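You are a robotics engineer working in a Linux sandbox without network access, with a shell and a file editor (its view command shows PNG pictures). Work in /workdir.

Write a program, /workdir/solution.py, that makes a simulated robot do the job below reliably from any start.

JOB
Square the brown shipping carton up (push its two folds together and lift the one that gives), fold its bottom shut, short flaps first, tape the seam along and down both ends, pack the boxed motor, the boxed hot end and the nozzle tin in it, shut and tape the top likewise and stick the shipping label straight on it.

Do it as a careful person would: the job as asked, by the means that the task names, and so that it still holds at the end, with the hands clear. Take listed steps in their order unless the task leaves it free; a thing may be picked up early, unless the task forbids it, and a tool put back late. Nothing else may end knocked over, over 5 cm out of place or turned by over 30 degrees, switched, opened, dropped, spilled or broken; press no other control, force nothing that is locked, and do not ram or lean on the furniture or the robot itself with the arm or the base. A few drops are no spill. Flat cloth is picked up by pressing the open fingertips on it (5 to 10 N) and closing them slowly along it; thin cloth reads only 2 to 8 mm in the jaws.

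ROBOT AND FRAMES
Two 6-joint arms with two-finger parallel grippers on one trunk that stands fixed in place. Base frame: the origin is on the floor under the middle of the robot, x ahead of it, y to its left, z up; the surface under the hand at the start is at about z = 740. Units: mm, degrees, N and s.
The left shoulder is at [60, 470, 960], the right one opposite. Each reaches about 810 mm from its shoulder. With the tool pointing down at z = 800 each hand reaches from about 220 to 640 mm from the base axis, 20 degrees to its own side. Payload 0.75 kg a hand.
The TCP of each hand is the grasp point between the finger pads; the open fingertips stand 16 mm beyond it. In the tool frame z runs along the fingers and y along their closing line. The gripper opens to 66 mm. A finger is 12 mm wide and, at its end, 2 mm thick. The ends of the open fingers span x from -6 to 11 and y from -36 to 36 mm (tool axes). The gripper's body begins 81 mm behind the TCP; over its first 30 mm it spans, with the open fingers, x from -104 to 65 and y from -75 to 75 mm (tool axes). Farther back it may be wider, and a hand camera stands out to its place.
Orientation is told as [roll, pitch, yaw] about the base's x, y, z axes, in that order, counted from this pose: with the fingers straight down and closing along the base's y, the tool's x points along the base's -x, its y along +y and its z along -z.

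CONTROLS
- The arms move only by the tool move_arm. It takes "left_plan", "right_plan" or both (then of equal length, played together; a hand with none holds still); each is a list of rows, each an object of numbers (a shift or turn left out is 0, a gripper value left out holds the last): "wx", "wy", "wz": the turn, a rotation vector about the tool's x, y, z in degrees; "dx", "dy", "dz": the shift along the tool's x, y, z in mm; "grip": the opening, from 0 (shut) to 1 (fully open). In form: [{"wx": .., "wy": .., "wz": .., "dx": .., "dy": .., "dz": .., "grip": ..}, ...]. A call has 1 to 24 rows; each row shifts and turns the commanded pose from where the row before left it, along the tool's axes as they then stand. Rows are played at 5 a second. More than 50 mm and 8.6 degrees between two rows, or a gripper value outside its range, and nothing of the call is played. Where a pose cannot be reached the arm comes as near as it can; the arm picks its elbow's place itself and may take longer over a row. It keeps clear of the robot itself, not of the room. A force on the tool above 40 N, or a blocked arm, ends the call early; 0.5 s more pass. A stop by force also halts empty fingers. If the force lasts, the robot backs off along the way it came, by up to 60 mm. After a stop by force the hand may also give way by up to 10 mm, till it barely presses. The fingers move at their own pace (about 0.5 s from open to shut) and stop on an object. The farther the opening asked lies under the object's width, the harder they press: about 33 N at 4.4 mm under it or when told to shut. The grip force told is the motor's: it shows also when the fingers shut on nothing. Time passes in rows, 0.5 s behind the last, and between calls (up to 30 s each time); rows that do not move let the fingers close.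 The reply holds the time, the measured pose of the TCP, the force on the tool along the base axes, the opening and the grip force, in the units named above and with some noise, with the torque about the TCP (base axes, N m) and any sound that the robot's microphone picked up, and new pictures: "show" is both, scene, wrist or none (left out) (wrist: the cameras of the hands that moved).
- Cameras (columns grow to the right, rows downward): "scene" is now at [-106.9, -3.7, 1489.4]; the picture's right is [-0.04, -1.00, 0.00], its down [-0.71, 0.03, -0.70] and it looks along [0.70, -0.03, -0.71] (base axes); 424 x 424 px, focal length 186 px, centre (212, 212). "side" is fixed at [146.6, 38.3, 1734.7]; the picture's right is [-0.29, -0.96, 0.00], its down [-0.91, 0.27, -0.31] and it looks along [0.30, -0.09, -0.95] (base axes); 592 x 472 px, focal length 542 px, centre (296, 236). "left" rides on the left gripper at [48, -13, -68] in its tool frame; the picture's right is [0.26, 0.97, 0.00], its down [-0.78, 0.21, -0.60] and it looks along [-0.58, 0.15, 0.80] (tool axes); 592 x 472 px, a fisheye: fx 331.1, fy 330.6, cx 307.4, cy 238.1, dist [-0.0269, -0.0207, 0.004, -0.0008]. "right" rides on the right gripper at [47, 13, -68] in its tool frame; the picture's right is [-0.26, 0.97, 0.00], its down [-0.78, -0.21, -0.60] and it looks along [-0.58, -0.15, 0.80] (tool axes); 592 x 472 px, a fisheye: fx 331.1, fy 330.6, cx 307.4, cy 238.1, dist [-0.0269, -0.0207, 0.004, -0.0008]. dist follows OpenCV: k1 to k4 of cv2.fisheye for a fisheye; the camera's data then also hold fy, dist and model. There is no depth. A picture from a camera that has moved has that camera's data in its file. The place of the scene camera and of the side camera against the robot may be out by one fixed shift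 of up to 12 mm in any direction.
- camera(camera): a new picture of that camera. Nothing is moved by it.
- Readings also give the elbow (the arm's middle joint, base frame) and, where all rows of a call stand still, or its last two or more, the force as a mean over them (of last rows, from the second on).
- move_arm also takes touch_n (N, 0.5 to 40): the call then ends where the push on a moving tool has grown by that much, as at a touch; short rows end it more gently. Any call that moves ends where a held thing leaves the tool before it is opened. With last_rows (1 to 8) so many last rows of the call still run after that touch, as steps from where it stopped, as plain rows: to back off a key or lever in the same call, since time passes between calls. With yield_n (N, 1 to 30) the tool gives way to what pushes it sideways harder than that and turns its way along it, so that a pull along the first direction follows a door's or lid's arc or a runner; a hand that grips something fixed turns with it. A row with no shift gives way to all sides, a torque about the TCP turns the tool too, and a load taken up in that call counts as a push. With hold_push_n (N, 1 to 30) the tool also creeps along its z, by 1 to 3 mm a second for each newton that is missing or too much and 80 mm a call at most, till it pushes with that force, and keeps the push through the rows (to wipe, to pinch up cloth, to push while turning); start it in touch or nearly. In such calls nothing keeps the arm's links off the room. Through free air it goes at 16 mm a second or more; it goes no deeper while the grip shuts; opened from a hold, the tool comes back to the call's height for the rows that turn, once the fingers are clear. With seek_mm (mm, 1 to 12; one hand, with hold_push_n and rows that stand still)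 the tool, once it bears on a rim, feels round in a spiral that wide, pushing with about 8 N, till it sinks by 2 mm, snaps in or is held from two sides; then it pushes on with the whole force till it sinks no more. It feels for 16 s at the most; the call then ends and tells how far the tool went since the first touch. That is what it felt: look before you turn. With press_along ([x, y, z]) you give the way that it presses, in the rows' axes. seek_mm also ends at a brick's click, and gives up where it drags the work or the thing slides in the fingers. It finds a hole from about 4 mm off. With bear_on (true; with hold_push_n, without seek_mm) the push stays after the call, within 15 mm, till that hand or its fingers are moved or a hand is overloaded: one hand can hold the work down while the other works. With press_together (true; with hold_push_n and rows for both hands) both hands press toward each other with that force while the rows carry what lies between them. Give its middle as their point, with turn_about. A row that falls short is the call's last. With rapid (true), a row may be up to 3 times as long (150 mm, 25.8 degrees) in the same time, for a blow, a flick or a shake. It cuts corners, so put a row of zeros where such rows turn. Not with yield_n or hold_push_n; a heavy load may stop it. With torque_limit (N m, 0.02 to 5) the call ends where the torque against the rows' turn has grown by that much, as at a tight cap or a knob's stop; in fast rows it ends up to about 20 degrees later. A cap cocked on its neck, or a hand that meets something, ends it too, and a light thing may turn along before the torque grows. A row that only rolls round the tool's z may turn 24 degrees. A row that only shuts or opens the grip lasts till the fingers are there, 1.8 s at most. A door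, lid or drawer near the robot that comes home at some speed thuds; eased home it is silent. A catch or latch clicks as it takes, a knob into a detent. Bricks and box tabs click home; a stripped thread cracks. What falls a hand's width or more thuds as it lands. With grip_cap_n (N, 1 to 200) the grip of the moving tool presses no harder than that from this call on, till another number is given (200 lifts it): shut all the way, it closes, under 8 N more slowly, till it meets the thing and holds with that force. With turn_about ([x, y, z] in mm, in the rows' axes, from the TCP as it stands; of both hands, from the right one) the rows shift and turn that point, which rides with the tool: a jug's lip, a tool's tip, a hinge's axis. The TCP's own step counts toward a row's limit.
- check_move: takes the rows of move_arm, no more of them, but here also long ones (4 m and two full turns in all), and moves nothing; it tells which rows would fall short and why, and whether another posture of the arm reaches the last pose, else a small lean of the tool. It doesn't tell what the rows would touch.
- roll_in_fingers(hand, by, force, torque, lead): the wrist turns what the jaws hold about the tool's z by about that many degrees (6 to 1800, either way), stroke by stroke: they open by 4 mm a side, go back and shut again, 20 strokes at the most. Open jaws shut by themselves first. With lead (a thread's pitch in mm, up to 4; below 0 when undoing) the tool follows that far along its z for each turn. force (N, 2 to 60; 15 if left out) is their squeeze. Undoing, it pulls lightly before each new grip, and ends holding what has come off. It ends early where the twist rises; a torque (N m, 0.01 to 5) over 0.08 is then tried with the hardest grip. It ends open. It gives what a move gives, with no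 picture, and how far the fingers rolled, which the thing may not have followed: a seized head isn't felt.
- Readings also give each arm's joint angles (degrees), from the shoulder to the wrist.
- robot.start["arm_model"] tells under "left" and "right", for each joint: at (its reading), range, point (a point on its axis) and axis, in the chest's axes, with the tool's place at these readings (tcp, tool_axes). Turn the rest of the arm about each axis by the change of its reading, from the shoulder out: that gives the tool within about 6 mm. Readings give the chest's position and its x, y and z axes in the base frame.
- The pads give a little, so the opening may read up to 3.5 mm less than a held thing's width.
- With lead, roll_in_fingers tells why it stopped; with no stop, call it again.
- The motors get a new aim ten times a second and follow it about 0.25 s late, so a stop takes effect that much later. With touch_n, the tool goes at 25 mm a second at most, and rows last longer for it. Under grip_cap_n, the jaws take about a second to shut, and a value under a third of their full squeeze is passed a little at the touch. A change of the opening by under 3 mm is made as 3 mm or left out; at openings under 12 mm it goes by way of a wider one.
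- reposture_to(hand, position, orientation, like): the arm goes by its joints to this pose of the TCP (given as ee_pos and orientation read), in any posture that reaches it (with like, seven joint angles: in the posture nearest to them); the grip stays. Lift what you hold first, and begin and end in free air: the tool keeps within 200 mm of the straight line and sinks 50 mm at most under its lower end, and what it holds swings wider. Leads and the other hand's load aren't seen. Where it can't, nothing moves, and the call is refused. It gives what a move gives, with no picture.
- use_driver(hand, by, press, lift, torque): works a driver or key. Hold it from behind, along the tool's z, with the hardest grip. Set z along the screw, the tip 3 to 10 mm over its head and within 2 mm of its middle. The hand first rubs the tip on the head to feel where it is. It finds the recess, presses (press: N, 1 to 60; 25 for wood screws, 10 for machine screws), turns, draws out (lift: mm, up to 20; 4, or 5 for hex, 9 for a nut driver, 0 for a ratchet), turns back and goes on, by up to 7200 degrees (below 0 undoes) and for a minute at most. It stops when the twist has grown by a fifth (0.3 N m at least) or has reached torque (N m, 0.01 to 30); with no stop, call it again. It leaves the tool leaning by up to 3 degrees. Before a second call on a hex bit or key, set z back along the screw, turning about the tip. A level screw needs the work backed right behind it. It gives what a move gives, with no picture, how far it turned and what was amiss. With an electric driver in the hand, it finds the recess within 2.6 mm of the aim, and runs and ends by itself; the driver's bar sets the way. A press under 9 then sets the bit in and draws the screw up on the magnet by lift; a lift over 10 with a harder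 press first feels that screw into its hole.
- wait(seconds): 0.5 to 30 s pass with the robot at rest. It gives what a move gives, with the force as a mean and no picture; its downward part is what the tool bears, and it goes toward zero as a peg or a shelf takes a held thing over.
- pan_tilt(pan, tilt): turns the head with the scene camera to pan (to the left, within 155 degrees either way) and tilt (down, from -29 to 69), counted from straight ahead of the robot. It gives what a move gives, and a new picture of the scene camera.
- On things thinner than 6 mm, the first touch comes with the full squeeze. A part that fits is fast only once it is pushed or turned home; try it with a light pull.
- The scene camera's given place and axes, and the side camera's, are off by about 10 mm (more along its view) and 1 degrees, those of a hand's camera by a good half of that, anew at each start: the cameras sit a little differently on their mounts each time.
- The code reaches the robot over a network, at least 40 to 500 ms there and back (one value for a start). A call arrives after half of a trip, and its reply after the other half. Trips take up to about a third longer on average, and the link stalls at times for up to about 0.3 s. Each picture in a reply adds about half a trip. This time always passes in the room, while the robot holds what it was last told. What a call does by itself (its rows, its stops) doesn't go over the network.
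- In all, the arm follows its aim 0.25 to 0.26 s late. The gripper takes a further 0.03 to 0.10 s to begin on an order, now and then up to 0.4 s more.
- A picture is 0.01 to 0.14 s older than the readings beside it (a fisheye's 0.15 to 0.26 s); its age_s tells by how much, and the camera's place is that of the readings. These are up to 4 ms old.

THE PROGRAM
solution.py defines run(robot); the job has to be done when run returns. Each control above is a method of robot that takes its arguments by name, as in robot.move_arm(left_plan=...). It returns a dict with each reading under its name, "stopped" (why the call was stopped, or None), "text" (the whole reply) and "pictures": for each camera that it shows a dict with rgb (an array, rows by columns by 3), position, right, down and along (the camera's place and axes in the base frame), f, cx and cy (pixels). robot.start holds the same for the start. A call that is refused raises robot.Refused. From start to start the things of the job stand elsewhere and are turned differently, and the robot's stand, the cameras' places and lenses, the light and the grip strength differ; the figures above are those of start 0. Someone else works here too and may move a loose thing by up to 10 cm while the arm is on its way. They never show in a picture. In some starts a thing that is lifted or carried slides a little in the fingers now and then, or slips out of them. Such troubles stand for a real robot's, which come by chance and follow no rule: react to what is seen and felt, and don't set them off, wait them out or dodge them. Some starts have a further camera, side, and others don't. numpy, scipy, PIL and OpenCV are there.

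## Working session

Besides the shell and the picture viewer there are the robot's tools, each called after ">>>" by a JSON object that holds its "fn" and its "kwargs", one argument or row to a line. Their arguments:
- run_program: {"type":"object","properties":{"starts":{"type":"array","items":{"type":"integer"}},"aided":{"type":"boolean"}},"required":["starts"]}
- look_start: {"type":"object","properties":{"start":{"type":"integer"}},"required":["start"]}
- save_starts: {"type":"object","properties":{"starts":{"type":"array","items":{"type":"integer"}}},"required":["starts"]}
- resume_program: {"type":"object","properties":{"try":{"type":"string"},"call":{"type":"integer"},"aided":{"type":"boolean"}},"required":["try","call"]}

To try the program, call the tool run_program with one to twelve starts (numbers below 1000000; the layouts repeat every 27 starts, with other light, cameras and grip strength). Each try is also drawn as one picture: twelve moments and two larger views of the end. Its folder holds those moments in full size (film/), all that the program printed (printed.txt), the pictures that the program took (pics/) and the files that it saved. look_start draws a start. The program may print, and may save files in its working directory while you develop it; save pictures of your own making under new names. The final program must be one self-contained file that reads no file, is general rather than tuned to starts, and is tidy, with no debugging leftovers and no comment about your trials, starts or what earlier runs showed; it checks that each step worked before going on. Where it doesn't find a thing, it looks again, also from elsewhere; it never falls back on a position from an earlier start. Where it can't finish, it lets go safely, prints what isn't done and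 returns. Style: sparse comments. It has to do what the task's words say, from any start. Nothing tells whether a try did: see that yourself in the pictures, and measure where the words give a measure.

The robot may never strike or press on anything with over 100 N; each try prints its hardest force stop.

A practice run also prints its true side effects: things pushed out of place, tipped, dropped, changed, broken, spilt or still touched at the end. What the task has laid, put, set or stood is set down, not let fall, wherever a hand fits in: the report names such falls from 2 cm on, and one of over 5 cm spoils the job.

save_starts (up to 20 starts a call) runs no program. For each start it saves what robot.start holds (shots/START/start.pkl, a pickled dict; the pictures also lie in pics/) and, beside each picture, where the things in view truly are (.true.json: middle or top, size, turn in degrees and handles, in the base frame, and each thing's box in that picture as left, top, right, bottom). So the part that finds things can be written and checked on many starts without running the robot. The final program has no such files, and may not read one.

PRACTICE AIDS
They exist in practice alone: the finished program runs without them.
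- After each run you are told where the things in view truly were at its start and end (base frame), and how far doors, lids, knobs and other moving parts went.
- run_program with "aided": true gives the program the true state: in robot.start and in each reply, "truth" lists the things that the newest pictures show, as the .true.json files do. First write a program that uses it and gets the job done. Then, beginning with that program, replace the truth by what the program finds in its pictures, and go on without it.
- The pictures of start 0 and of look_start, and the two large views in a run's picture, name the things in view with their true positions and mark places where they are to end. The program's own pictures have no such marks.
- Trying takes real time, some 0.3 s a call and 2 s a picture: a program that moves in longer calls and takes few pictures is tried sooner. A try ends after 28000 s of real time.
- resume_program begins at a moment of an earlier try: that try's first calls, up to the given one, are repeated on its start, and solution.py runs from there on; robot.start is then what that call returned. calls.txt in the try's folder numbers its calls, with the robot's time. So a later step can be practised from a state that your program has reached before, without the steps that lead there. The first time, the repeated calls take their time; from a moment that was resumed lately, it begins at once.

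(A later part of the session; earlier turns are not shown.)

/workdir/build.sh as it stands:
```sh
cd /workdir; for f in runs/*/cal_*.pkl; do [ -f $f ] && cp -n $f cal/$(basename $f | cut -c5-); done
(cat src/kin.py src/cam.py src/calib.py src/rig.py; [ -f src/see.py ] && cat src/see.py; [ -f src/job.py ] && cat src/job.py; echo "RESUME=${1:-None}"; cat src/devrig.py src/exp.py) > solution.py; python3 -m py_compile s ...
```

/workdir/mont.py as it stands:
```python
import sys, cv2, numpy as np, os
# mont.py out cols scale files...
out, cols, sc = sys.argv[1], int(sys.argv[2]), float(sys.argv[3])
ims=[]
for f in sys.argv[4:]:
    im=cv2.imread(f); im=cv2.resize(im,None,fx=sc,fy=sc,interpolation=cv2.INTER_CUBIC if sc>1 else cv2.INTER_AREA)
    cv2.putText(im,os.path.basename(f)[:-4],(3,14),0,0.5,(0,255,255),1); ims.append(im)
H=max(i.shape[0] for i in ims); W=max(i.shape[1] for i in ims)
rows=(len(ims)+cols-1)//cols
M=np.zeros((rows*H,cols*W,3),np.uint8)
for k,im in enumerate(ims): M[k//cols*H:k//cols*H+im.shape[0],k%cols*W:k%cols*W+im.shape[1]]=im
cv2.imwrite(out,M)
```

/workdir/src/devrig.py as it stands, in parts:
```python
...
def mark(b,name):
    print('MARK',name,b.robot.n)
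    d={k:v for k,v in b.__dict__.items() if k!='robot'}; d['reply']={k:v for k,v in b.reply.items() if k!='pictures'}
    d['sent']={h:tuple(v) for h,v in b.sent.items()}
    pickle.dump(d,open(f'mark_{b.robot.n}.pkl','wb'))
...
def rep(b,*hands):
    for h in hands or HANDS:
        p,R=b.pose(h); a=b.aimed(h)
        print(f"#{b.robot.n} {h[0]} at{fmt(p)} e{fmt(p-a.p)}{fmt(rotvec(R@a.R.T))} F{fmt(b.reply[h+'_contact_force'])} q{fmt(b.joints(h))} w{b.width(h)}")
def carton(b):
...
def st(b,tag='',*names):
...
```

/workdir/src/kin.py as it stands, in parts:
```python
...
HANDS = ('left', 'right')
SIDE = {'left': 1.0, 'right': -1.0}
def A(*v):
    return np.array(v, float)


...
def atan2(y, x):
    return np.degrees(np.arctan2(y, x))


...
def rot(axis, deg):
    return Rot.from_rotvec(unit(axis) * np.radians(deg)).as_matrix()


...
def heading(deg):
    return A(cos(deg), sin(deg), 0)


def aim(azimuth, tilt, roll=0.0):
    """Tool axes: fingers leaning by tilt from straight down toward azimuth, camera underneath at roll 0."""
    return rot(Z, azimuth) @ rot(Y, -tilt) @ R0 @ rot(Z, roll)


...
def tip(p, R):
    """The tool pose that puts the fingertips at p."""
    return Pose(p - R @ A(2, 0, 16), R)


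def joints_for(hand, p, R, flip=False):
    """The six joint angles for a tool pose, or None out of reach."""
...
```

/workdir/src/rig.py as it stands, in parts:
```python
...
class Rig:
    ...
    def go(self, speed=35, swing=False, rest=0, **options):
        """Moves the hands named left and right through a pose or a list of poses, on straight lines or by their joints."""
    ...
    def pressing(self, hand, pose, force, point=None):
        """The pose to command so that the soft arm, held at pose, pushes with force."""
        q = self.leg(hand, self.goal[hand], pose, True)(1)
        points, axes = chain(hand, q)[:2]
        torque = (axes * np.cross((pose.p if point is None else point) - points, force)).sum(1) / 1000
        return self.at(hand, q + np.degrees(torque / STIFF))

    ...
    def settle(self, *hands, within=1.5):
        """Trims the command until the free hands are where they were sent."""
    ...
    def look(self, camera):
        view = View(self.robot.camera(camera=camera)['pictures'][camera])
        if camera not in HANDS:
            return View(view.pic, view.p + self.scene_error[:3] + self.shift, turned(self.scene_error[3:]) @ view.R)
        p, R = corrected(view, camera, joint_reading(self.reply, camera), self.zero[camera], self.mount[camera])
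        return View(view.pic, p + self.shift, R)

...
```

View /workdir/runs/070_start0/film.png

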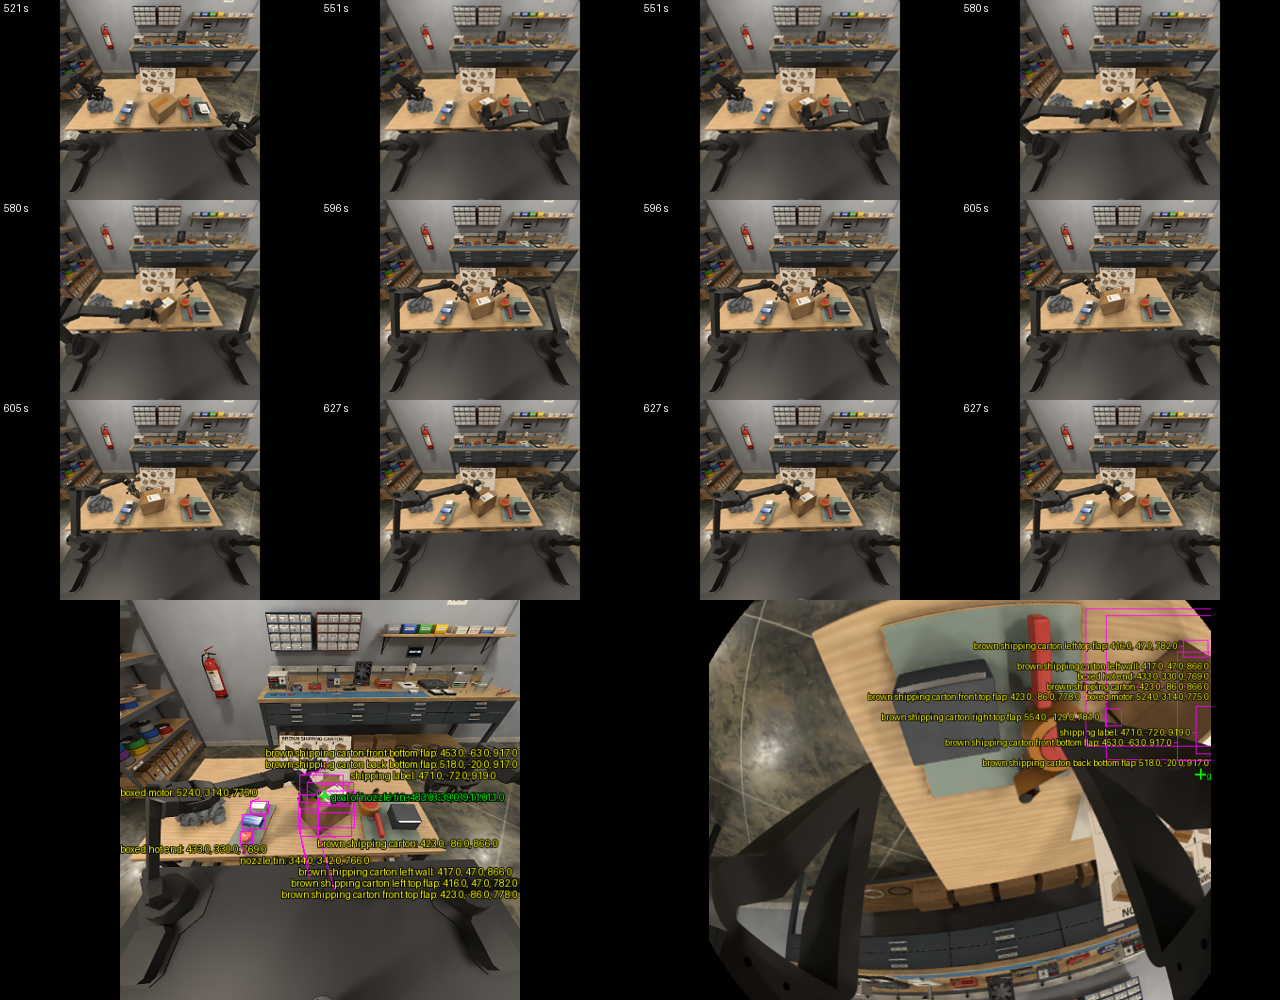

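```bash
cd /workdir && tail -40 runs/070_start0/calls.txt | cut -c1-220; python3 - <<'E'
from PIL import Image
ims=[Image.open(f'runs/070_start0/{f}').convert('RGB') for f in ('film/05_596s.png','film/07_605s.png','pics/359_scene.png')]
print([i.size for i in ims])
o=Image.new('RGB',(1500,420))
for i,im in enumerate(ims):
    w,h=im.size; s=w/424
    o.paste(im.crop((int(130*s),int(150*s),int(290*s),int(285*s))).resize((500,420),Image.LANCZOS),(500*i,0))
o.save('v/a.jpg',quality=88)
E
```

```text
269 550.6 s move_arm
270 551.8 s move_arm
271 553.0 s move_arm
272 553.0 s camera
273 553.1 s camera
274 557.1 s move_arm
275 560.1 s move_arm
276 561.4 s move_arm
277 563.4 s move_arm
278 563.5 s camera
279 564.9 s move_arm
280 570.4 s move_arm
281 574.7 s move_arm
282 574.8 s camera
283 580.4 s move_arm
284 581.6 s move_arm
285 582.4 s move_arm
286 583.4 s move_arm
287 584.1 s move_arm
288 586.5 s move_arm
289 587.9 s move_arm
290 593.3 s move_arm
291 595.7 s move_arm
292 595.7 s camera
293 597.9 s move_arm
294 600.4 s move_arm
295 601.5 s move_arm
296 605.1 s move_arm
297 605.2 s camera
298 607.1 s move_arm
299 611.5 s move_arm
300 612.3 s move_arm
301 613.0 s move_arm
302 613.8 s move_arm
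303 615.4 s move_arm
304 616.7 s move_arm
305 622.1 s move_arm
306 625.4 s move_arm
307 626.8 s move_arm
308 626.9 s camera
[(640, 400), (640, 400), (424, 424)]
```

View /workdir/v/a.jpg

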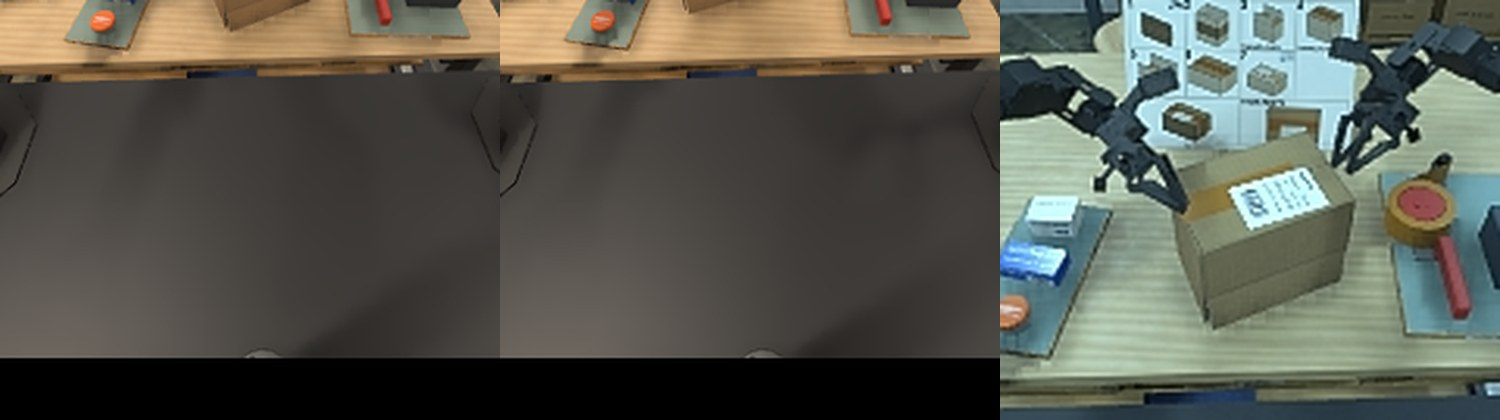

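```bash
cd /workdir && cp src/exp.py src/exp_flip.py && cat > src/exp.py <<'E'
def exp(b):
    c,l,w,h,a=carton(b); az=atan2(l[1],l[0]); l=heading(az); w=np.cross(Z,l)
    def grasp(hand,c,az,phi,gap=0,f=0):
        l=heading(az); k=-SIDE[hand]; P=c+k*(114+gap)*l
        return b.pressing(hand,tip(P,rot(l,phi)@aim(az+90+90*k,39)),-k*f*l,P)
    def both(*a,**o): b.go(**{h:[grasp(h,*x) for x in a] for h in HANDS},**o)
    c=c-32*w; c[2]=860
    both((c+100*Z,az,30,30),swing=True); both((c,az,30,25)); rep(b); b.settle(*HANDS); rep(b); print(b.trim); both((c,az,30,0,0),(c,az,30,0,6),speed=8); rep(b); st(b); b.look('left'); b.look('right'); b.look('side')
    for z in (10,20,30,40):
        both((c+z*Z,az,30,0,6),speed=12); rep(b); st(b)
    b.look('side')
E
sh build.sh "('070_start0',282)"
```

```text
(no output)
```

>>> {"fn": "resume_program", "kwargs": {
  "try": "070_start0",
  "call": 282,
  "aided": true
}}

```text
start 0: the program ran to its end; ended at 589 s after 13 calls; force stops 0; side effects: carton right is still touched; carton left is still touched; picture: runs/071_start0/film.png
truly, at the start (base frame, mm): brown shipping carton middle [442.0, 99.0, 742.0], turned -83.0 degrees; boxed motor middle [524.0, 314.0, 775.0], turned -95.0 degrees; brown shipping carton inside top [398.0, 94.0, 818.0], turned -83.0 degrees; boxed hot end middle [433.0, 330.0, 769.0], turned -104.0 degrees; nozzle tin middle [344.0, 342.0, 766.0], turned -100.0 degrees; shipping label middle [396.0, -428.0, 829.0], turned -93.0 degrees; brown shipping carton back bottom flap middle [373.0, -61.0, 751.0], turned to 0.0 degrees (shut 90.0, open 0.0); brown shipping carton back wall middle [461.0, -50.0, 751.0], turned to 178.0 degrees (shut 90.0, open 0.0); brown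 shipping carton front bottom flap middle [354.0, 88.0, 742.0], turned to 0.0 degrees (shut 90.0, open 0.0); brown shipping carton left bottom flap middle [354.0, 123.0, 748.0], turned to 0.0 degrees (shut 90.0, open 0.0); brown shipping carton back top flap middle [550.0, -38.0, 751.0], turned to 0.0 degrees (shut 90.0, open 0.0); red tape gun middle [466.0, -283.0, 783.0], turned -1.0 degrees; order board middle [435.0, 330.0, 747.0], turned -100.0 degrees; brown shipping carton left wall middle [438.0, 134.0, 748.0], turned to 2.0 degrees (shut 90.0, open 0.0); brown shipping carton front top flap middle [531.0, 110.0, 742.0], turned to 0.0 degrees (shut 90.0, open 0.0); brown shipping carton left top flap middle [522.0, 145.0, 748.0], turned to 0.0 degrees (shut 90.0, open 0.0)
truly, at the end (base frame, mm): brown shipping carton middle [361.0, -91.0, 866.0], turned -49.0 degrees; boxed motor middle [524.0, 314.0, 775.0], turned -95.0 degrees; brown shipping carton inside top [419.0, -40.0, 911.0], turned -49.0 degrees; boxed hot end middle [433.0, 330.0, 769.0], turned -104.0 degrees; nozzle tin middle [344.0, 342.0, 766.0], turned -100.0 degrees; shipping label middle [408.0, -74.0, 919.0], turned -141.0 degrees; brown shipping carton left wall middle [347.0, 42.0, 866.0], turned to 87.4 degrees (shut 90.0, open 0.0); brown shipping carton right wall middle [495.0, -126.0, 866.0], turned to 87.4 degrees (shut 90.0, open 0.0); brown shipping carton left bottom flap middle [371.0, 12.0, 913.0], turned to 90.0 degrees (shut 90.0, open 0.0); brown shipping carton right bottom flap middle [471.0, -96.0, 913.0], turned to 90.0 degrees (shut 90.0, open 0.0); brown shipping carton front bottom flap middle [390.0, -65.0, 917.0], turned to 90.3 degrees (shut 90.0, open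 0.0); brown shipping carton left top flap middle [347.0, 42.0, 782.0], turned to -0.7 degrees (shut 90.0, open 0.0); brown shipping carton right top flap middle [494.0, -126.0, 782.0], turned to 0.7 degrees (shut 90.0, open 0.0); brown shipping carton back bottom flap middle [452.0, -19.0, 917.0], turned to 90.3 degrees (shut 90.0, open 0.0); red tape gun middle [470.0, -284.0, 783.0], turned -2.0 degrees; brown shipping carton back wall middle [481.0, 6.0, 866.0], turned to 92.6 degrees (shut 90.0, open 0.0)
truly, parts that move: brown shipping carton back bottom flap turns from 90 (shut) to 0 (open) degrees: 0 at the start, 0 to 90.3 on the way, 90.3 at the end; brown shipping carton back wall turns from 90 (shut) to 0 (open) degrees: 178 at the start, 92.6 to 178 on the way, 92.6 at the end; brown shipping carton front bottom flap turns from 90 (shut) to 0 (open) degrees: 0 at the start, 0 to 90.3 on the way, 90.3 at the end; brown shipping carton left bottom flap turns from 90 (shut) to 0 (open) degrees: 0 at the start, 0 to 90 on the way, 90 at the end; brown shipping carton back top flap turns from 90 (shut) to 0 (open) degrees: 0 at the start, 0 to 0.6 on the way, 0.6 at the end; brown shipping carton left wall turns from 90 (shut) to 0 (open) degrees: 2 at the start, 2 to 87.4 on the way, 87.4 at the end; brown shipping carton front top flap turns from 90 (shut) to 0 (open) degrees: 0 at the start, 0 to 1 on the way, 0.5 at the end; brown shipping carton left top flap turns from 90 (shut) to 0 (open) degrees: 0 at the start, -0.7 to 0 on the way, -0.7 at the end
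#284 l at[291 52 875] e[2 2 3][-0 -1 1] F[0 -1 3] q[77 21 111 -70 43 70] w66.1
#284 r at[479 -172 879] e[-3 1 7][1 0 0] F[2 -0 2] q[19 33 89 56 62 -153] w66.1
#286 l at[290 50 871] e[1 0 -1][0 -0 -0] F[0 -5 -3] q[77 22 111 -70 43 69] w66.1
#286 r at[481 -173 871] e[-1 0 -1][0 -0 0] F[-9 -2 1] q[19 34 89 56 62 -153] w66.1
{'left': array([ 0.  ,  0.21,  0.  ,  0.  , -0.93,  0.  ]), 'right': array([ 0.  ,  0.99, -0.69, -0.88, -0.48,  0.31])}
#287 l at[304 30 871] e[-7 0 -5][1 1 -1] F[-10 15 2] q[75 25 106 -67 42 65] w65.8
#287 r at[469 -162 870] e[28 -33 -3][-0 -1 -5] F[9 -10 -4] q[21 33 92 57 59 -153] w66.1
 T  bb=90 fb=90 lb=90 rb=90 a=87 c[420 -43 867] l-49/-0 hz-1.00
#291 l at[305 31 876] e[-7 1 -10][1 1 -0] F[-6 7 -7] q[75 24 105 -66 43 63] w66.1
#291 r at[470 -160 879] e[29 -31 -3][-0 -1 -4] F[7 -9 -6] q[21 32 90 56 60 -151] w66.1
 T  bb=90 fb=90 lb=90 rb=90 a=87 c[420 -43 866] l-48/0 hz-1.00
#292 l at[305 31 887] e[-7 1 -9][1 1 -0] F[-5 6 -6] q[75 23 105 -64 43 61] w66.1
#292 r at[470 -160 889] e[29 -32 -3][-1 -1 -4] F[7 -7 -5] q[21 31 90 55 61 -150] w66.1
 T  bb=90 fb=90 lb=90 rb=90 a=87 c[420 -43 866] l-48/0 hz-1.00
#293 l at[306 32 898] e[-6 2 -8][1 1 -0] F[-6 9 -7] q[75 22 104 -63 44 59] w66.1
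#293 r at[470 -160 900] e[29 -32 -2][-1 -1 -4] F[7 -8 -6] q[21 30 90 55 62 -149] w66.1
 T  bb=90 fb=90 lb=90 rb=90 a=87 c[420 -42 866] l-48/0 hz-1.00
#294 l at[305 31 908] e[-6 1 -8][2 0 -1] F[-6 8 -7] q[75 21 104 -61 45 56] w66.1
#294 r at[468 -160 908] e[28 -31 -4][-1 -1 -4] F[6 -8 -6] q[21 29 89 54 63 -148] w66.1
 T  bb=90 fb=90 lb=90 rb=90 a=87 c[421 -42 866] l-49/-0 hz-1.00
MARK end 295
```

```bash
cd /workdir && cat > src/exp.py <<'E'
def exp(b):
    b.look('scene')
    c,l,w,h,a=carton(b); az=atan2(l[1],l[0]); l=heading(az); w=np.cross(Z,l)
    T=[39]
    def grasp(hand,c,az,phi,gap=0,f=0):
        l=heading(az); k=-SIDE[hand]; P=c+k*(114+gap)*l
        return b.pressing(hand,tip(P,rot(l,phi)@aim(az+90+90*k,T[0])),-k*f*l,P)
    def both(*a,**o): b.go(**{h:[grasp(h,*x) for x in a] for h in HANDS},**o)
    c=c-32*w-4*l; c[2]=860
    both((c+40*Z,az,30,12),(c-10*Z,az,30,12),speed=12); rep(b)
    both((c+20*Z,az,30,12),speed=12); rep(b)
    both((c-10*Z,az,30,12),speed=12)
    both((c-10*Z,az,30,0,11),speed=8); rep(b); st(b)
    for z in (10,30):
        both((c+z*Z,az,30,0,11),speed=12); rep(b); st(b)
    both((c,az,30,0,11),speed=12); rep(b); st(b)
E
sh build.sh "('071_start0',295)"; python3 mont.py v/a.jpg 3 0.8 runs/071_start0/pics/*left.png runs/071_start0/pics/*right.png $(ls runs/071_start0/pics/*side.png | tail -1)
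```

```text
(no output)
```

>>> {"fn": "resume_program", "kwargs": {
  "try": "071_start0",
  "call": 295,
  "aided": true
}}

```text
start 0: the program ran to its end; ended at 602 s after 8 calls; force stops 0; side effects: carton right is still touched; carton left is still touched; picture: runs/072_start0/film.png
truly, at the start (base frame, mm): brown shipping carton middle [442.0, 99.0, 742.0], turned -83.0 degrees; boxed motor middle [524.0, 314.0, 775.0], turned -95.0 degrees; brown shipping carton inside top [398.0, 94.0, 818.0], turned -83.0 degrees; boxed hot end middle [433.0, 330.0, 769.0], turned -104.0 degrees; nozzle tin middle [344.0, 342.0, 766.0], turned -100.0 degrees; shipping label middle [396.0, -428.0, 829.0], turned -93.0 degrees; brown shipping carton back bottom flap middle [373.0, -61.0, 751.0], turned to 0.0 degrees (shut 90.0, open 0.0); brown shipping carton back wall middle [461.0, -50.0, 751.0], turned to 178.0 degrees (shut 90.0, open 0.0); brown shipping carton front bottom flap middle [354.0, 88.0, 742.0], turned to 0.0 degrees (shut 90.0, open 0.0); brown shipping carton left bottom flap middle [354.0, 123.0, 748.0], turned to 0.0 degrees (shut 90.0, open 0.0); brown shipping carton back top flap middle [550.0, -38.0, 751.0], turned to 0.0 degrees (shut 90.0, open 0.0); red tape gun middle [466.0, -283.0, 783.0], turned -1.0 degrees; order board middle [435.0, 330.0, 747.0], turned -100.0 degrees; brown shipping carton left wall middle [438.0, 134.0, 748.0], turned to 2.0 degrees (shut 90.0, open 0.0); brown shipping carton front top flap middle [531.0, 110.0, 742.0], turned to 0.0 degrees (shut 90.0, open 0.0); brown shipping carton left top flap middle [522.0, 145.0, 748.0], turned to 0.0 degrees (shut 90.0, open 0.0)
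truly, at the end (base frame, mm): brown shipping carton middle [366.0, -99.0, 866.0], turned -47.0 degrees; boxed motor middle [524.0, 314.0, 775.0], turned -95.0 degrees; brown shipping carton inside top [422.0, -46.0, 911.0], turned -47.0 degrees; boxed hot end middle [433.0, 330.0, 769.0], turned -104.0 degrees; nozzle tin middle [344.0, 342.0, 766.0], turned -100.0 degrees; shipping label middle [413.0, -81.0, 919.0], turned -139.0 degrees; brown shipping carton left wall middle [348.0, 33.0, 866.0], turned to 87.4 degrees (shut 90.0, open 0.0); brown shipping carton right wall middle [501.0, -130.0, 866.0], turned to 87.4 degrees (shut 90.0, open 0.0); brown shipping carton left bottom flap middle [373.0, 4.0, 913.0], turned to 90.0 degrees (shut 90.0, open 0.0); brown shipping carton right bottom flap middle [476.0, -101.0, 913.0], turned to 90.0 degrees (shut 90.0, open 0.0); brown shipping carton right top flap middle [501.0, -130.0, 782.0], turned to 0.7 degrees (shut 90.0, open 0.0); brown shipping carton left top flap middle [347.0, 33.0, 782.0], turned to -0.7 degrees (shut 90.0, open 0.0); brown shipping carton front bottom flap middle [394.0, -73.0, 917.0], turned to 90.2 degrees (shut 90.0, open 0.0); red tape gun middle [470.0, -284.0, 783.0], turned -2.0 degrees; brown shipping carton back bottom flap middle [455.0, -24.0, 917.0], turned to 90.3 degrees (shut 90.0, open 0.0); brown shipping carton front top flap middle [366.0, -98.0, 778.0], turned to 0.5 degrees (shut 90.0, open 0.0)
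truly, parts that move: brown shipping carton back bottom flap turns from 90 (shut) to 0 (open) degrees: 0 at the start, 0 to 90.3 on the way, 90.3 at the end; brown shipping carton back wall turns from 90 (shut) to 0 (open) degrees: 178 at the start, 92.6 to 178 on the way, 92.6 at the end; brown shipping carton front bottom flap turns from 90 (shut) to 0 (open) degrees: 0 at the start, 0 to 90.3 on the way, 90.2 at the end; brown shipping carton left bottom flap turns from 90 (shut) to 0 (open) degrees: 0 at the start, 0 to 90 on the way, 90 at the end; brown shipping carton back top flap turns from 90 (shut) to 0 (open) degrees: 0 at the start, 0 to 0 on the way, 0 at the end; brown shipping carton left wall turns from 90 (shut) to 0 (open) degrees: 2 at the start, 2 to 87.4 on the way, 87.4 at the end; brown shipping carton front top flap turns from 90 (shut) to 0 (open) degrees: 0 at the start, 0 to 0.6 on the way, 0.5 at the end; brown shipping carton left top flap turns from 90 (shut) to 0 (open) degrees: 0 at the start, -0.7 to 0 on the way, -0.7 at the end
#297 l at[300 35 863] e[0 -1 1][-0 -0 -0] F[-1 1 3] q[76 25 107 -70 43 69] w66.1
#297 r at[479 -167 862] e[1 -1 1][0 -0 -0] F[2 0 3] q[20 35 89 56 61 -154] w66.1
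#298 l at[300 34 890] e[-0 -2 -1][0 0 -0] F[2 -2 -6] q[76 22 105 -64 44 62] w66.1
#298 r at[479 -168 888] e[1 -2 -4][-0 0 -0] F[0 0 -7] q[20 33 88 54 63 -150] w66.1
STOP 300 stopped in row 10 (right hand): the arm was blocked (hand on something outside); the commanded pose is now the measured one
#300 l at[305 28 858] e[0 0 0][0 0 0] F[-1 1 -1] q[75 27 105 -68 42 67] w66.1
#300 r at[472 -160 861] e[0 0 0][0 0 0] F[3 0 -1] q[21 35 90 57 60 -153] w66.1
 T  bb=90 fb=90 lb=90 rb=90 a=87 c[421 -44 866] l-48/0 hz-1.00
#301 l at[305 25 879] e[-14 0 -10][1 2 -0] F[-11 12 -6] q[75 25 104 -65 43 63] w66.1
#301 r at[475 -162 881] e[51 -52 -1][-1 -2 -8] F[10 -13 -4] q[21 33 89 55 62 -150] w66.1
 T  bb=90 fb=90 lb=90 rb=90 a=87 c[423 -45 866] l-47/0 hz-1.00
STOP 302 stopped in row 1 (right hand): the arm was blocked (hand on something outside); the commanded pose is now the measured one
#302 l at[305 25 879] e[0 0 0][0 0 0] F[-1 -0 1] q[75 25 104 -65 43 63] w66.1
#302 r at[476 -161 883] e[0 0 0][0 0 0] F[-0 -1 1] q[21 33 88 54 62 -150] w66.1
 T  bb=90 fb=90 lb=90 rb=90 a=87 c[423 -45 866] l-47/0 hz-1.00
STOP 303 stopped in row 7 (right hand): the arm was blocked (hand on something outside); the commanded pose is now the measured one
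#303 l at[305 20 877] e[0 0 0][0 0 0] F[-0 0 -2] q[75 25 104 -67 42 65] w66.1
#303 r at[476 -165 871] e[0 0 0][0 0 0] F[0 -1 -1] q[20 34 89 55 61 -152] w66.1
 T  bb=90 fb=90 lb=90 rb=90 a=87 c[424 -49 866] l-47/0 hz-1.00
MARK end 303
```

View /workdir/v/a.jpg

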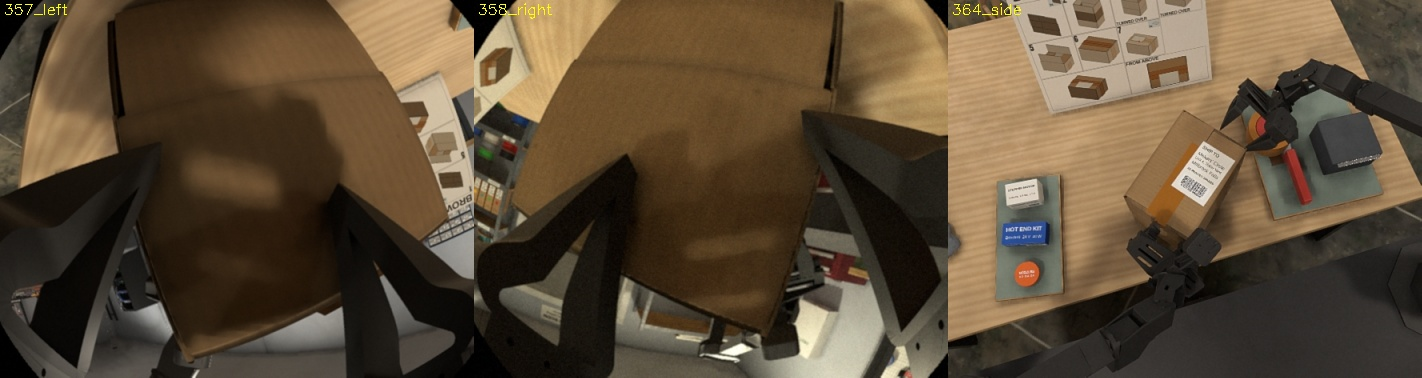

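```bash
cd /workdir; sed -n '/^def exp/,$p' runs/040_start0/solution.py; cat runs/040_start0/printed.txt | head -20; sed -n '/^def exp/,$p' runs/045_start0/solution.py; cat src/exp_stand.py
```

```text
#7 l at[427 198 763] e[-3 1 3][0 0 0] F[-5 5 18] q[34 35 98 9 42 -55] w65.2
#7 r at[468 -99 771] e[1 2 8][0 -0 -0] F[-3 -3 15] q[38 48 72 16 53 -68] w65.0
#8 l at[514 179 764] e[4 6 4][0 -0 1] F[-11 9 9] q[30 48 72 8 56 -63] w65.8
#8 r at[506 -118 771] e[-4 9 8][0 -0 1] F[-13 -6 12] q[34 50 67 15 55 -65] w65.5
 T   a=2 c[509 7 746] l-92/0 hz-0.00
MARK dragged 8
#12 r at[368 -35 788] e[-4 -3 -1][-1 0 -0] F[-0 -0 2] q[72 47 90 -75 56 37] w66.1
[-12.8 -1.3 0.7] T (-12, 1)  a=2 c[508 7 746] l-92/0 hz-0.00
[-0.3 -1.8 1.1] T (0, 1)  a=2 c[508 7 746] l-92/0 hz-0.00
[7.4 -2.3 -0.2] T (8, 1)  a=2 c[514 7 746] l-91/0 hz-0.00
[12.2 -2.6 1.9] T (14, 4)  a=2 c[516 7 746] l-89/0 hz-0.00
[19.6 -2.7 8.1] T (20, 9, 60)  a=2 c[523 7 748] l-89/0 hz-0.02
[22.8 -4.6 12.8] T (24, 16, 64)  a=2 c[526 6 750] l-89/0 hz-0.04
#18 r at[406 -37 792] e[-1 -3 -3][-1 -0 0] F[1 1 3] q[69 50 88 -84 59 41] w66.1
MARK hooked 19
[27.4 -1.9 15.3] T (30, 16, 66)  a=2 c[537 2 746] l-90/0 hz-0.00
[44.7 -3.5 13.9] T (45, 14, 66)  a=2 c[537 2 746] l-90/0 hz-0.00
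[62.0 -3.5 11.6] T (65, 12, 66)  a=2 c[538 2 746] l-90/0 hz-0.00
#23 l at[534 177 764] e[1 -3 7][-0 -0 -1] F[-10 5 10] q[29 52 64 8 60 -67] w65.5
#23 r at[443 -36 791] e[-3 -1 -0][-1 -0 0] F[-5 -8 6] q[66 53 83 -88 58 40] w65.8
def blade(p,R,k=1,w=66): return Pose(p-R@A(2.5,(w/2+3)*k,16),R)
def run(robot):
    b=dev(robot); b.look('scene')
    yaw=-89; u=heading(yaw); v=heading(yaw+90); c=A(527,88,740)
    def sp(s,o,d,z,t=57,w=66):
        az=yaw+90+o
        zz=heading(az)*sin(t)-Z*cos(t); return blade(c+s*u+(d-126)*v+z*Z,frame(zz,heading(az-90)),1,w)
    b.go(left=[sp(0,-31,-20,10),sp(-150,-10,-20,25,45)]); b.go(right=b.aimed('right')+25*v,speed=10); c=c+25*v
    b.go(left=[sp(-135,-10,20,15,45,0),sp(-128,-10,20,2,45,0)],grip=0,speed=10); st(b); rep(b)
    sh=lambda a: 150*(1-cos(min(a,110)))
    def arc(a,t=90,dz=0): return sp(15+150*cos(a)+sh(a),-6,18,dz+1+150*sin(a),t,3)
    for a,t in ((20,78),(40,86),(60,90),(80,90),(100,90),(110,90)):
        b.go(right=[arc(x,t,-3) for x in (a-10,a)],left=[sp(-128+sh(x),-10-x/5,20,2,45,0) for x in (a-10,a)],speed=12); st(b,a)
    rep(b); b.look('scene')
    b.go(left=[sp(40,-30,-20,25,45,0),sp(-200,-5,-20,150,45,0)]); mark(b,'free')
    for a,t in ((125,90),(140,90)):
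        b.go(right=[arc(x,t,-3) for x in (a-10,a)],speed=12); st(b,a)
    rep(b,'right')
    for a,t in ((120,90),(100,90),(80,90)):
        b.go(right=[arc(x,t,5) for x in (a+10,a)],speed=12); st(b,a)
    mark(b,'bent')
    P=b.aimed('right'); P0=Pose(A(420,-80,990),P.R); b.go(right=P0,speed=20); st(b,'up')
    ax=-P.R[:,0]
    b.go(right=[Pose(A(420,-80,990+40*min(k/45,1)),rot(ax,k)@P.R) for k in (22,45,68,90)],speed=20); st(b,'hang')
    b.go(right=Pose(A(450,-80,988),b.aimed('right').R),speed=10); b.look('scene'); st(b,'stand'); rep(b); mark(b,'stand')
```

```bash
cd /workdir && awk '/^def run\(robot\)/{c++} c>=1' runs/040_start0/solution.py | tail -32 | cut -c1-260; echo ------; awk '/^def run\(robot\)/{c++} c>=1' runs/045_start0/solution.py | tail -30 | cut -c1-260; cat runs/045_start0/printed.txt; echo -----; cat runs/047_start0/printed.txt
```

```text
def run(robot):
    b=dev(robot); b.look('scene'); b.shift=A(0,0,-5.7)
    c,u,v,yaw=flat(b)
    def press(c,yaw,z):
        u=heading(yaw); return dict(left=tip(c-98*u+(7+z)*Z,aim(yaw,8)),right=tip(c+200*u+(12+1.5*z)*Z,aim(yaw+180,15)))
    b.go(**press(c,yaw,70),swing=True); b.go(**press(c,yaw,10)); b.go(**press(c,yaw,-3),speed=8); rep(b)
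    b.go(**press(A(510,75,740),-90,-3),speed=12); rep(b); st(b); mark(b,'dragged')
    c,u,v,yaw=flat(b)
    b.go(**press(c,yaw,15)); b.go(left=press(c,yaw,10)['left'],right=press(c,yaw,80)['right'])
    E=c+122*u-126*v
    def sp(d,z,t=57): 
        zz=v*sin(t)-Z*cos(t); return blade(E+d*v+z*Z,frame(zz,u))
    b.go(right=sp(-15,70,45),swing=True); b.go(right=sp(-15,10)); rep(b,'right')
    for t in ((-12,1),(0,1),(8,1),(14,4),(20,9,60),(24,16,64)):
        b.go(right=sp(*t),speed=6); print(fmt(bp(b)-E,1),end=''); st(b,t)
    rep(b,'right'); b.look('right'); mark(b,'hooked')
    b.go(left=press(c+18*v,yaw,-6)['left'],speed=8)
    for t in ((30,16,66),(45,14,66),(65,12,66)):
        b.go(right=sp(*t),speed=6); print(fmt(bp(b)-E,1),end=''); st(b,t)
    rep(b); b.look('right'); mark(b,'in')
------
def run(robot):
    b=dev(robot); b.look('scene')
    c,u,v,yaw=flat(b)
    b.go(**{h:b.aimed(h)+60*Z for h in HANDS})
    def sp(s,o,d,z,t=57,w=66):
        az=yaw+90+o
        zz=heading(az)*sin(t)-Z*cos(t); return blade(c+s*u+(d-126)*v+z*Z,frame(zz,heading(az-90)),1,w)
    L=lambda *a: sp(0,-25,*a)
    Rr=lambda s,*a: sp(s,10,*a)
    b.go(left=L(-15,60,45),right=Rr(170,-15,60,45),swing=True); b.go(left=L(-15,10),right=Rr(170,-15,10)); rep(b)
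    for t in ((-15,0),(-12,7),(0,7),(8,3),(10,-6)):
        b.go(left=L(*t),speed=6)
    rep(b,'left'); b.look('scene'); st(b); c,u,v,yaw=flat(b)
    def say(t):
        c1,u1,v1,_=flat(b); d=bp(b)-c1; e=bp(b,'left',1)-c1; print(fmt([d@u1,d@v1+126,d[2],e@v1+126,e[2]],1),end=''); st(b,t)
    for t in ((170,-12,2),(170,5,2),(170,7,9),(170,9,20,66)):
        b.go(right=Rr(*t),speed=6); say(t)
    mark(b,'hooked')
    for t in ((140,16,20,68),(175,23,20,68),(140,30,20,68),(175,37,20,68)):
        b.go(right=Rr(*t),speed=15); say(t)
    b.go(right=Rr(175,42,45,75,3),grip=0,speed=8,rest=3); say('pinch'); rep(b)
    mark(b,'pinched'); b.look('scene')
#13 l at[378 89 789] e[1 2 -0][0 0 0] F[1 -2 3] q[61 34 120 -129 37 -114] w66.1
#13 r at[370 -82 790] e[-0 -3 1][-1 -0 -0] F[2 2 3] q[69 39 109 -94 47 50] w66.1
#18 l at[402 82 780] e[-0 -4 7][-0 -1 -0] F[-6 6 13] q[58 38 116 -133 37 -112] w65.2
 T   a=2 c[517 4 746] l-95/0 hz-0.00
[172.0 -12.5 2.1 0.7 1.7] T (170, -12, 2)  a=2 c[517 4 746] l-95/0 hz-0.00
[170.1 2.3 1.6 -0.4 1.7] T (170, 5, 2)  a=2 c[517 3 746] l-95/0 hz-0.00
[168.2 0.2 3.9 -0.1 2.2] T (170, 7, 9)  a=2 c[518 4 746] l-95/0 hz-0.00
[169.6 2.7 18.2 0.3 1.2] T (170, 9, 20, 66) bb=-2 a=6 c[518 4 752] l-94/0 hz-0.00
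MARK hooked 23
[144.5 11.8 17.9 -0.3 1.7] T (140, 16, 20, 68) bb=-2 a=7 c[519 4 752] l-94/0 hz-0.00
[175.8 13.3 15.2 -1.3 1.7] T (175, 23, 20, 68) bb=-3 a=6 c[520 4 752] l-93/0 hz-0.01
[146.8 16.6 17.6 -0.8 1.7] T (140, 30, 20, 68) bb=-2 a=7 c[525 10 753] l-92/0 hz-0.01
[177.2 15.3 13.7 -1.0 1.6] T (175, 37, 20, 68) bb=-3 a=5 c[526 11 751] l-91/0 hz-0.01
[177.0 18.5 44.2 -3.5 1.6] T pinch bb=-12 fb=-4 a=10 c[528 14 759] l-89/0 hz-0.03
#28 l at[405 81 780] e[3 -5 8][-1 -1 -0] F[-2 2 8] q[58 38 115 -134 37 -112] w65.5
#28 r at[410 -90 793] e[1 -2 -1][0 -0 0] F[3 4 2] q[67 48 106 -109 64 64] w2.6
MARK pinched 28
-----
 T  bb=-6 a=2 c[550 18 764] l-89/0 hz-0.15
#32 l at[434 219 755] e[-1 1 -1][0 -0 0] F[-3 3 5] q[44 33 125 -122 29 -117] w0.0
#32 r at[433 -87 793] e[-1 0 -0][-0 -0 0] F[-4 -6 5] q[64 49 103 -112 62 63] w2.6
STOP 33 stopped in row 5 (right hand): the force on the tool passed its limit at 40 N (t
 T 20 bb=-4 a=2 c[556 20 768] l-90/2 hz-0.14
 T 40 bb=3 a=22 c[564 -0 796] l-92/1 hz-0.14
 T 60 bb=6 fb=2 rb=-2 a=54 c[564 -22 817] l-93/-3 hz-0.09
 T 80 bb=4 fb=3 a=78 c[562 -48 826] l-93/-3 hz-0.05
 T 100 bb=4 fb=3 ft=2 a=102 c[560 -74 827] l-93/-3 hz-0.03
 T 110 bb=4 a=109 c[567 -90 826] l-94/-5 hz-0.03
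#38 l at[447 34 756] e[6 14 0][-1 1 3] F[-6 11 3] q[54 45 93 -91 18 -159] w0.0
#38 r at[444 -89 897] e[13 -14 14][3 -2 -3] F[-1 -11 7] q[65 45 95 -104 80 54] w2.6
MARK free 40
 T 125 bb=3 a=108 c[556 -40 816] l-92/0 hz0.02
 T 140 bb=2 fb=2 a=130 c[553 -32 802] l-92/0 hz0.03
#42 r at[428 -6 855] e[-3 5 16][0 -2 0] F[-4 -7 8] q[71 60 73 -101 80 45] w2.6
 T 120  a=112 c[555 -58 814] l-92/0 hz-0.00
 T 100  a=82 c[554 -43 822] l-92/1 hz-0.03
 T 80  a=82 c[554 -44 822] l-92/1 hz-0.03
MARK bent 45
 T up  a=82 c[542 -48 914] l-92/0 hz-0.04
 T hang bb=-2 a=81 c[352 -26 914] l-96/-5 hz-1.00
 T stand  a=80 c[384 -24 876] l-96/-5 hz-1.00
#50 l at[391 293 907] e[-3 4 3][-0 -0 1] F[3 -3 -2] q[42 -4 138 -76 27 -166] w0.0
#50 r at[450 -81 997] e[-0 -1 9][1 -1 0] F[-6 -6 0] q[45 46 30 0 103 -40] w2.3
MARK stand 50
```

```bash
cd /workdir && cat > t20.py <<'E'
exec(open('src/kin.py').read())
np.set_printoptions(precision=0,suppress=True)
for T in (75,90):
  for x in (380,450,520):
    print(T,x,[joints_for('left',*tip(A(x,114,850),aim(-90,T,r))) for r in (-90,0,90)])
E
python3 t20.py; cat dry.py
```

```text
75 380 [array([ 25.,  34., 119., 105.,  66., -63.]), array([  25.,   34.,  119.,  106.,   66., -153.]), array([ 25.,  34., 120., 106.,  66., 116.])]
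75 450 [array([ 21.,  41., 103.,  98.,  66., -53.]), array([  21.,   40.,  103.,   98.,   66., -143.]), array([ 21.,  40., 104.,  98.,  66., 127.])]
75 520 [array([ 18.,  49.,  84.,  91.,  67., -41.]), array([  18.,   49.,   85.,   91.,   67., -131.]), array([ 18.,  49.,  85.,  91.,  67., 138.])]
90 380 [array([ 24.,  44., 116., 112.,  82., -72.]), array([  24.,   44.,  117.,  112.,   82., -162.]), array([ 24.,  44., 117., 113.,  83., 107.])]
90 450 [array([ 20.,  49., 101., 107.,  80., -62.]), array([  20.,   49.,  101.,  107.,   80., -152.]), array([ 20.,  49., 102., 107.,  80., 118.])]
90 520 [array([ 17.,  57.,  82., 103.,  79., -50.]), array([  17.,   56.,   82.,  103.,   79., -140.]), array([ 17.,  56.,  83., 103.,  79., 130.])]
import sys, os, pickle, numpy as np
os.makedirs('/tmp/dry',exist_ok=True); os.chdir('/tmp/dry'); sys.path.insert(0,'/workdir')
import solution as S
start=pickle.load(open('/workdir/shots/0/start.pkl','rb'))
class Fake:
    Refused=Exception; start=start
    def camera(s,camera): return start
    def wait(s,**k): return start
def play(self,paths,grip=None,show=None,**o):
    for h,qs in paths.items():
        for q in qs:
            pts=S.chain(h,q)[0]; w=pts[3]
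            if (w[0]<230 and w[2]<861) or q[2]<20 or abs(q[4])<12 or np.abs(q-self.goal[h]).max()>25: print('WARN',h,S.fmt(w),S.fmt(q))
            self.goal[h]=q
        self.reply=dict(self.reply); self.reply[h+'_joint angles']=np.insert(q-self.zero[h],2,0)
        if len(sys.argv)>1: print(h,S.fmt(self.aimed(h).p),S.fmt(q))
    return True
S.carton=lambda b:(S.A(413,-38,866),S.heading(-49),S.heading(41),-S.Z,90)
S.Rig.play=play; S.Rig.settle=S.logq=S.gunstate=S.st=S.rep=S.mark=lambda *a,**k:None
S.run(Fake()); print('dry ok')
```

```bash
cd /workdir && cat > src/exp.py <<'E'
def exp(b):
    c,l,w,h,a=carton(b); az=atan2(l[1],l[0]); l=heading(az); w=np.cross(Z,l)
    def grasp(hand,c,az,phi,T,gap=0,f=0):
        l=heading(az); k=-SIDE[hand]; P=c+k*(114+gap)*l
        return b.pressing(hand,tip(P,rot(l,phi)@aim(az+90+90*k,T)),-k*f*l,P)
    def both(*a,**o): b.go(**{h:[grasp(h,*x) for x in a] for h in HANDS},**o)
    c[2]=870
    both((c-32*w,az,30,39,12),(c,az,0,39,12),speed=15); b.trim={h:np.zeros(6) for h in HANDS}
    e=A(420,10,870)
    both((c,az,0,39,0,3),*[(c+(e-c)*t,az+(-90-az)*t,0,39,0,3) for t in (.25,.5,.75,1)],speed=12); rep(b); st(b); mark(b,'turned')
    for T in (55,65,75,82,90):
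        both((e,-90,0,T,6),(e,-90,0,T,0,6),speed=12); both((e+30*Z,-90,0,T,0,6),speed=10); st(b,T); both((e,-90,0,T,0,6),(e,-90,0,T,6),speed=12)
    rep(b)
E
sh build.sh "('072_start0',303)"; python3 dry.py
```

```text
WARN left [266 164 1046] [56 15 114 -9 12 11]
WARN left [273 172 1046] [54 15 114 2 11 -3]
WARN left [280 179 1046] [53 14 115 14 11 -17]
dry ok
```

>>> {"fn": "resume_program", "kwargs": {
  "try": "072_start0",
  "call": 303,
  "aided": true
}}

```text
start 0: the program ran to its end; ended at 638 s after 18 calls; force stops 0; side effects: none; picture: runs/073_start0/film.png
truly, at the start (base frame, mm): brown shipping carton middle [442.0, 99.0, 742.0], turned -83.0 degrees; boxed motor middle [524.0, 314.0, 775.0], turned -95.0 degrees; brown shipping carton inside top [398.0, 94.0, 818.0], turned -83.0 degrees; boxed hot end middle [433.0, 330.0, 769.0], turned -104.0 degrees; nozzle tin middle [344.0, 342.0, 766.0], turned -100.0 degrees; shipping label middle [396.0, -428.0, 829.0], turned -93.0 degrees; brown shipping carton back bottom flap middle [373.0, -61.0, 751.0], turned to 0.0 degrees (shut 90.0, open 0.0); brown shipping carton back wall middle [461.0, -50.0, 751.0], turned to 178.0 degrees (shut 90.0, open 0.0); brown shipping carton front bottom flap middle [354.0, 88.0, 742.0], turned to 0.0 degrees (shut 90.0, open 0.0); brown shipping carton left bottom flap middle [354.0, 123.0, 748.0], turned to 0.0 degrees (shut 90.0, open 0.0); brown shipping carton back top flap middle [550.0, -38.0, 751.0], turned to 0.0 degrees (shut 90.0, open 0.0); red tape gun middle [466.0, -283.0, 783.0], turned -1.0 degrees; order board middle [435.0, 330.0, 747.0], turned -100.0 degrees; brown shipping carton left wall middle [438.0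, 134.0, 748.0], turned to 2.0 degrees (shut 90.0, open 0.0); brown shipping carton front top flap middle [531.0, 110.0, 742.0], turned to 0.0 degrees (shut 90.0, open 0.0); brown shipping carton left top flap middle [522.0, 145.0, 748.0], turned to 0.0 degrees (shut 90.0, open 0.0)
truly, at the end (base frame, mm): brown shipping carton middle [312.0, 7.0, 866.0], turned -88.0 degrees; boxed motor middle [524.0, 314.0, 775.0], turned -95.0 degrees; brown shipping carton inside top [389.0, 9.0, 911.0], turned -88.0 degrees; boxed hot end middle [433.0, 330.0, 769.0], turned -104.0 degrees; nozzle tin middle [344.0, 342.0, 766.0], turned -100.0 degrees; shipping label middle [359.0, -10.0, 919.0], turned 179.0 degrees; brown shipping carton right wall middle [392.0, -106.0, 866.0], turned to 87.4 degrees (shut 90.0, open 0.0); brown shipping carton left wall middle [385.0, 118.0, 866.0], turned to 87.4 degrees (shut 90.0, open 0.0); brown shipping carton right bottom flap middle [393.0, -68.0, 913.0], turned to 89.9 degrees (shut 90.0, open 0.0); brown shipping carton left bottom flap middle [385.0, 80.0, 913.0], turned to 89.9 degrees (shut 90.0, open 0.0); brown shipping carton right top flap middle [392.0, -105.0, 782.0], turned to 0.7 degrees (shut 90.0, open 0.0); brown shipping carton left top flap middle [385.0, 118.0, 782.0], turned to -0.6 degrees (shut 90.0, open 0.0); brown shipping carton back bottom flap middle [427.0, 4.0, 917.0], turned to 90.2 degrees (shut 90.0, open 0.0); brown shipping carton back wall middle [466.0, 5.0, 866.0], turned to 92.6 degrees (shut 90.0, open 0.0); brown shipping carton front bottom flap middle [350.0, 8.0, 917.0], turned to 90.2 degrees (shut 90.0, open 0.0); brown shipping carton back top flap middle [465.0, 5.0, 778.0], turned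 to 1.2 degrees (shut 90.0, open 0.0)
truly, parts that move: brown shipping carton back bottom flap turns from 90 (shut) to 0 (open) degrees: 0 at the start, 0 to 90.3 on the way, 90.2 at the end; brown shipping carton back wall turns from 90 (shut) to 0 (open) degrees: 178 at the start, 92.6 to 178 on the way, 92.6 at the end; brown shipping carton front bottom flap turns from 90 (shut) to 0 (open) degrees: 0 at the start, 0 to 90.3 on the way, 90.2 at the end; brown shipping carton left bottom flap turns from 90 (shut) to 0 (open) degrees: 0 at the start, 0 to 90 on the way, 89.9 at the end; brown shipping carton back top flap turns from 90 (shut) to 0 (open) degrees: 0 at the start, 0 to 1.2 on the way, 1.2 at the end; brown shipping carton left wall turns from 90 (shut) to 0 (open) degrees: 2 at the start, 2 to 87.4 on the way, 87.4 at the end; brown shipping carton front top flap turns from 90 (shut) to 0 (open) degrees: 0 at the start, 0 to 0.5 on the way, 0.2 at the end; brown shipping carton left top flap turns from 90 (shut) to 0 (open) degrees: 0 at the start, -0.7 to 0 on the way, -0.6 at the end
#306 l at[422 135 889] e[9 11 4][-0 -1 1] F[-8 10 1] q[30 22 102 50 46 -93] w65.8
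#306 r at[425 -117 886] e[13 -14 1][-0 -1 -1] F[10 -2 -3] q[32 24 99 48 45 -90] w66.1
 T  bb=90 fb=90 lb=90 rb=90 a=87 c[392 5 866] l-89/0 hz-1.00
MARK turned 306
 T 55 bb=90 fb=90 lb=90 rb=90 a=87 c[392 6 866] l-89/-0 hz-1.00
 T 65 bb=90 fb=90 lb=90 rb=90 a=87 c[392 6 866] l-88/-0 hz-1.00
 T 75 bb=90 fb=90 lb=90 rb=90 a=87 c[395 5 892] l-88/1 hz-1.00
 T 82 bb=90 fb=90 lb=90 rb=90 a=87 c[392 6 891] l-88/0 hz-1.00
 T 90 bb=90 fb=90 lb=90 rb=90 a=87 c[390 6 891] l-88/0 hz-1.00
#321 l at[418 144 879] e[-2 -2 7][-1 -0 -0] F[3 -1 0] q[19 41 111 108 83 -154] w66.1
#321 r at[420 -124 881] e[0 2 9][1 -1 0] F[4 2 -2] q[22 41 109 110 80 -154] w66.1
MARK end 321
```

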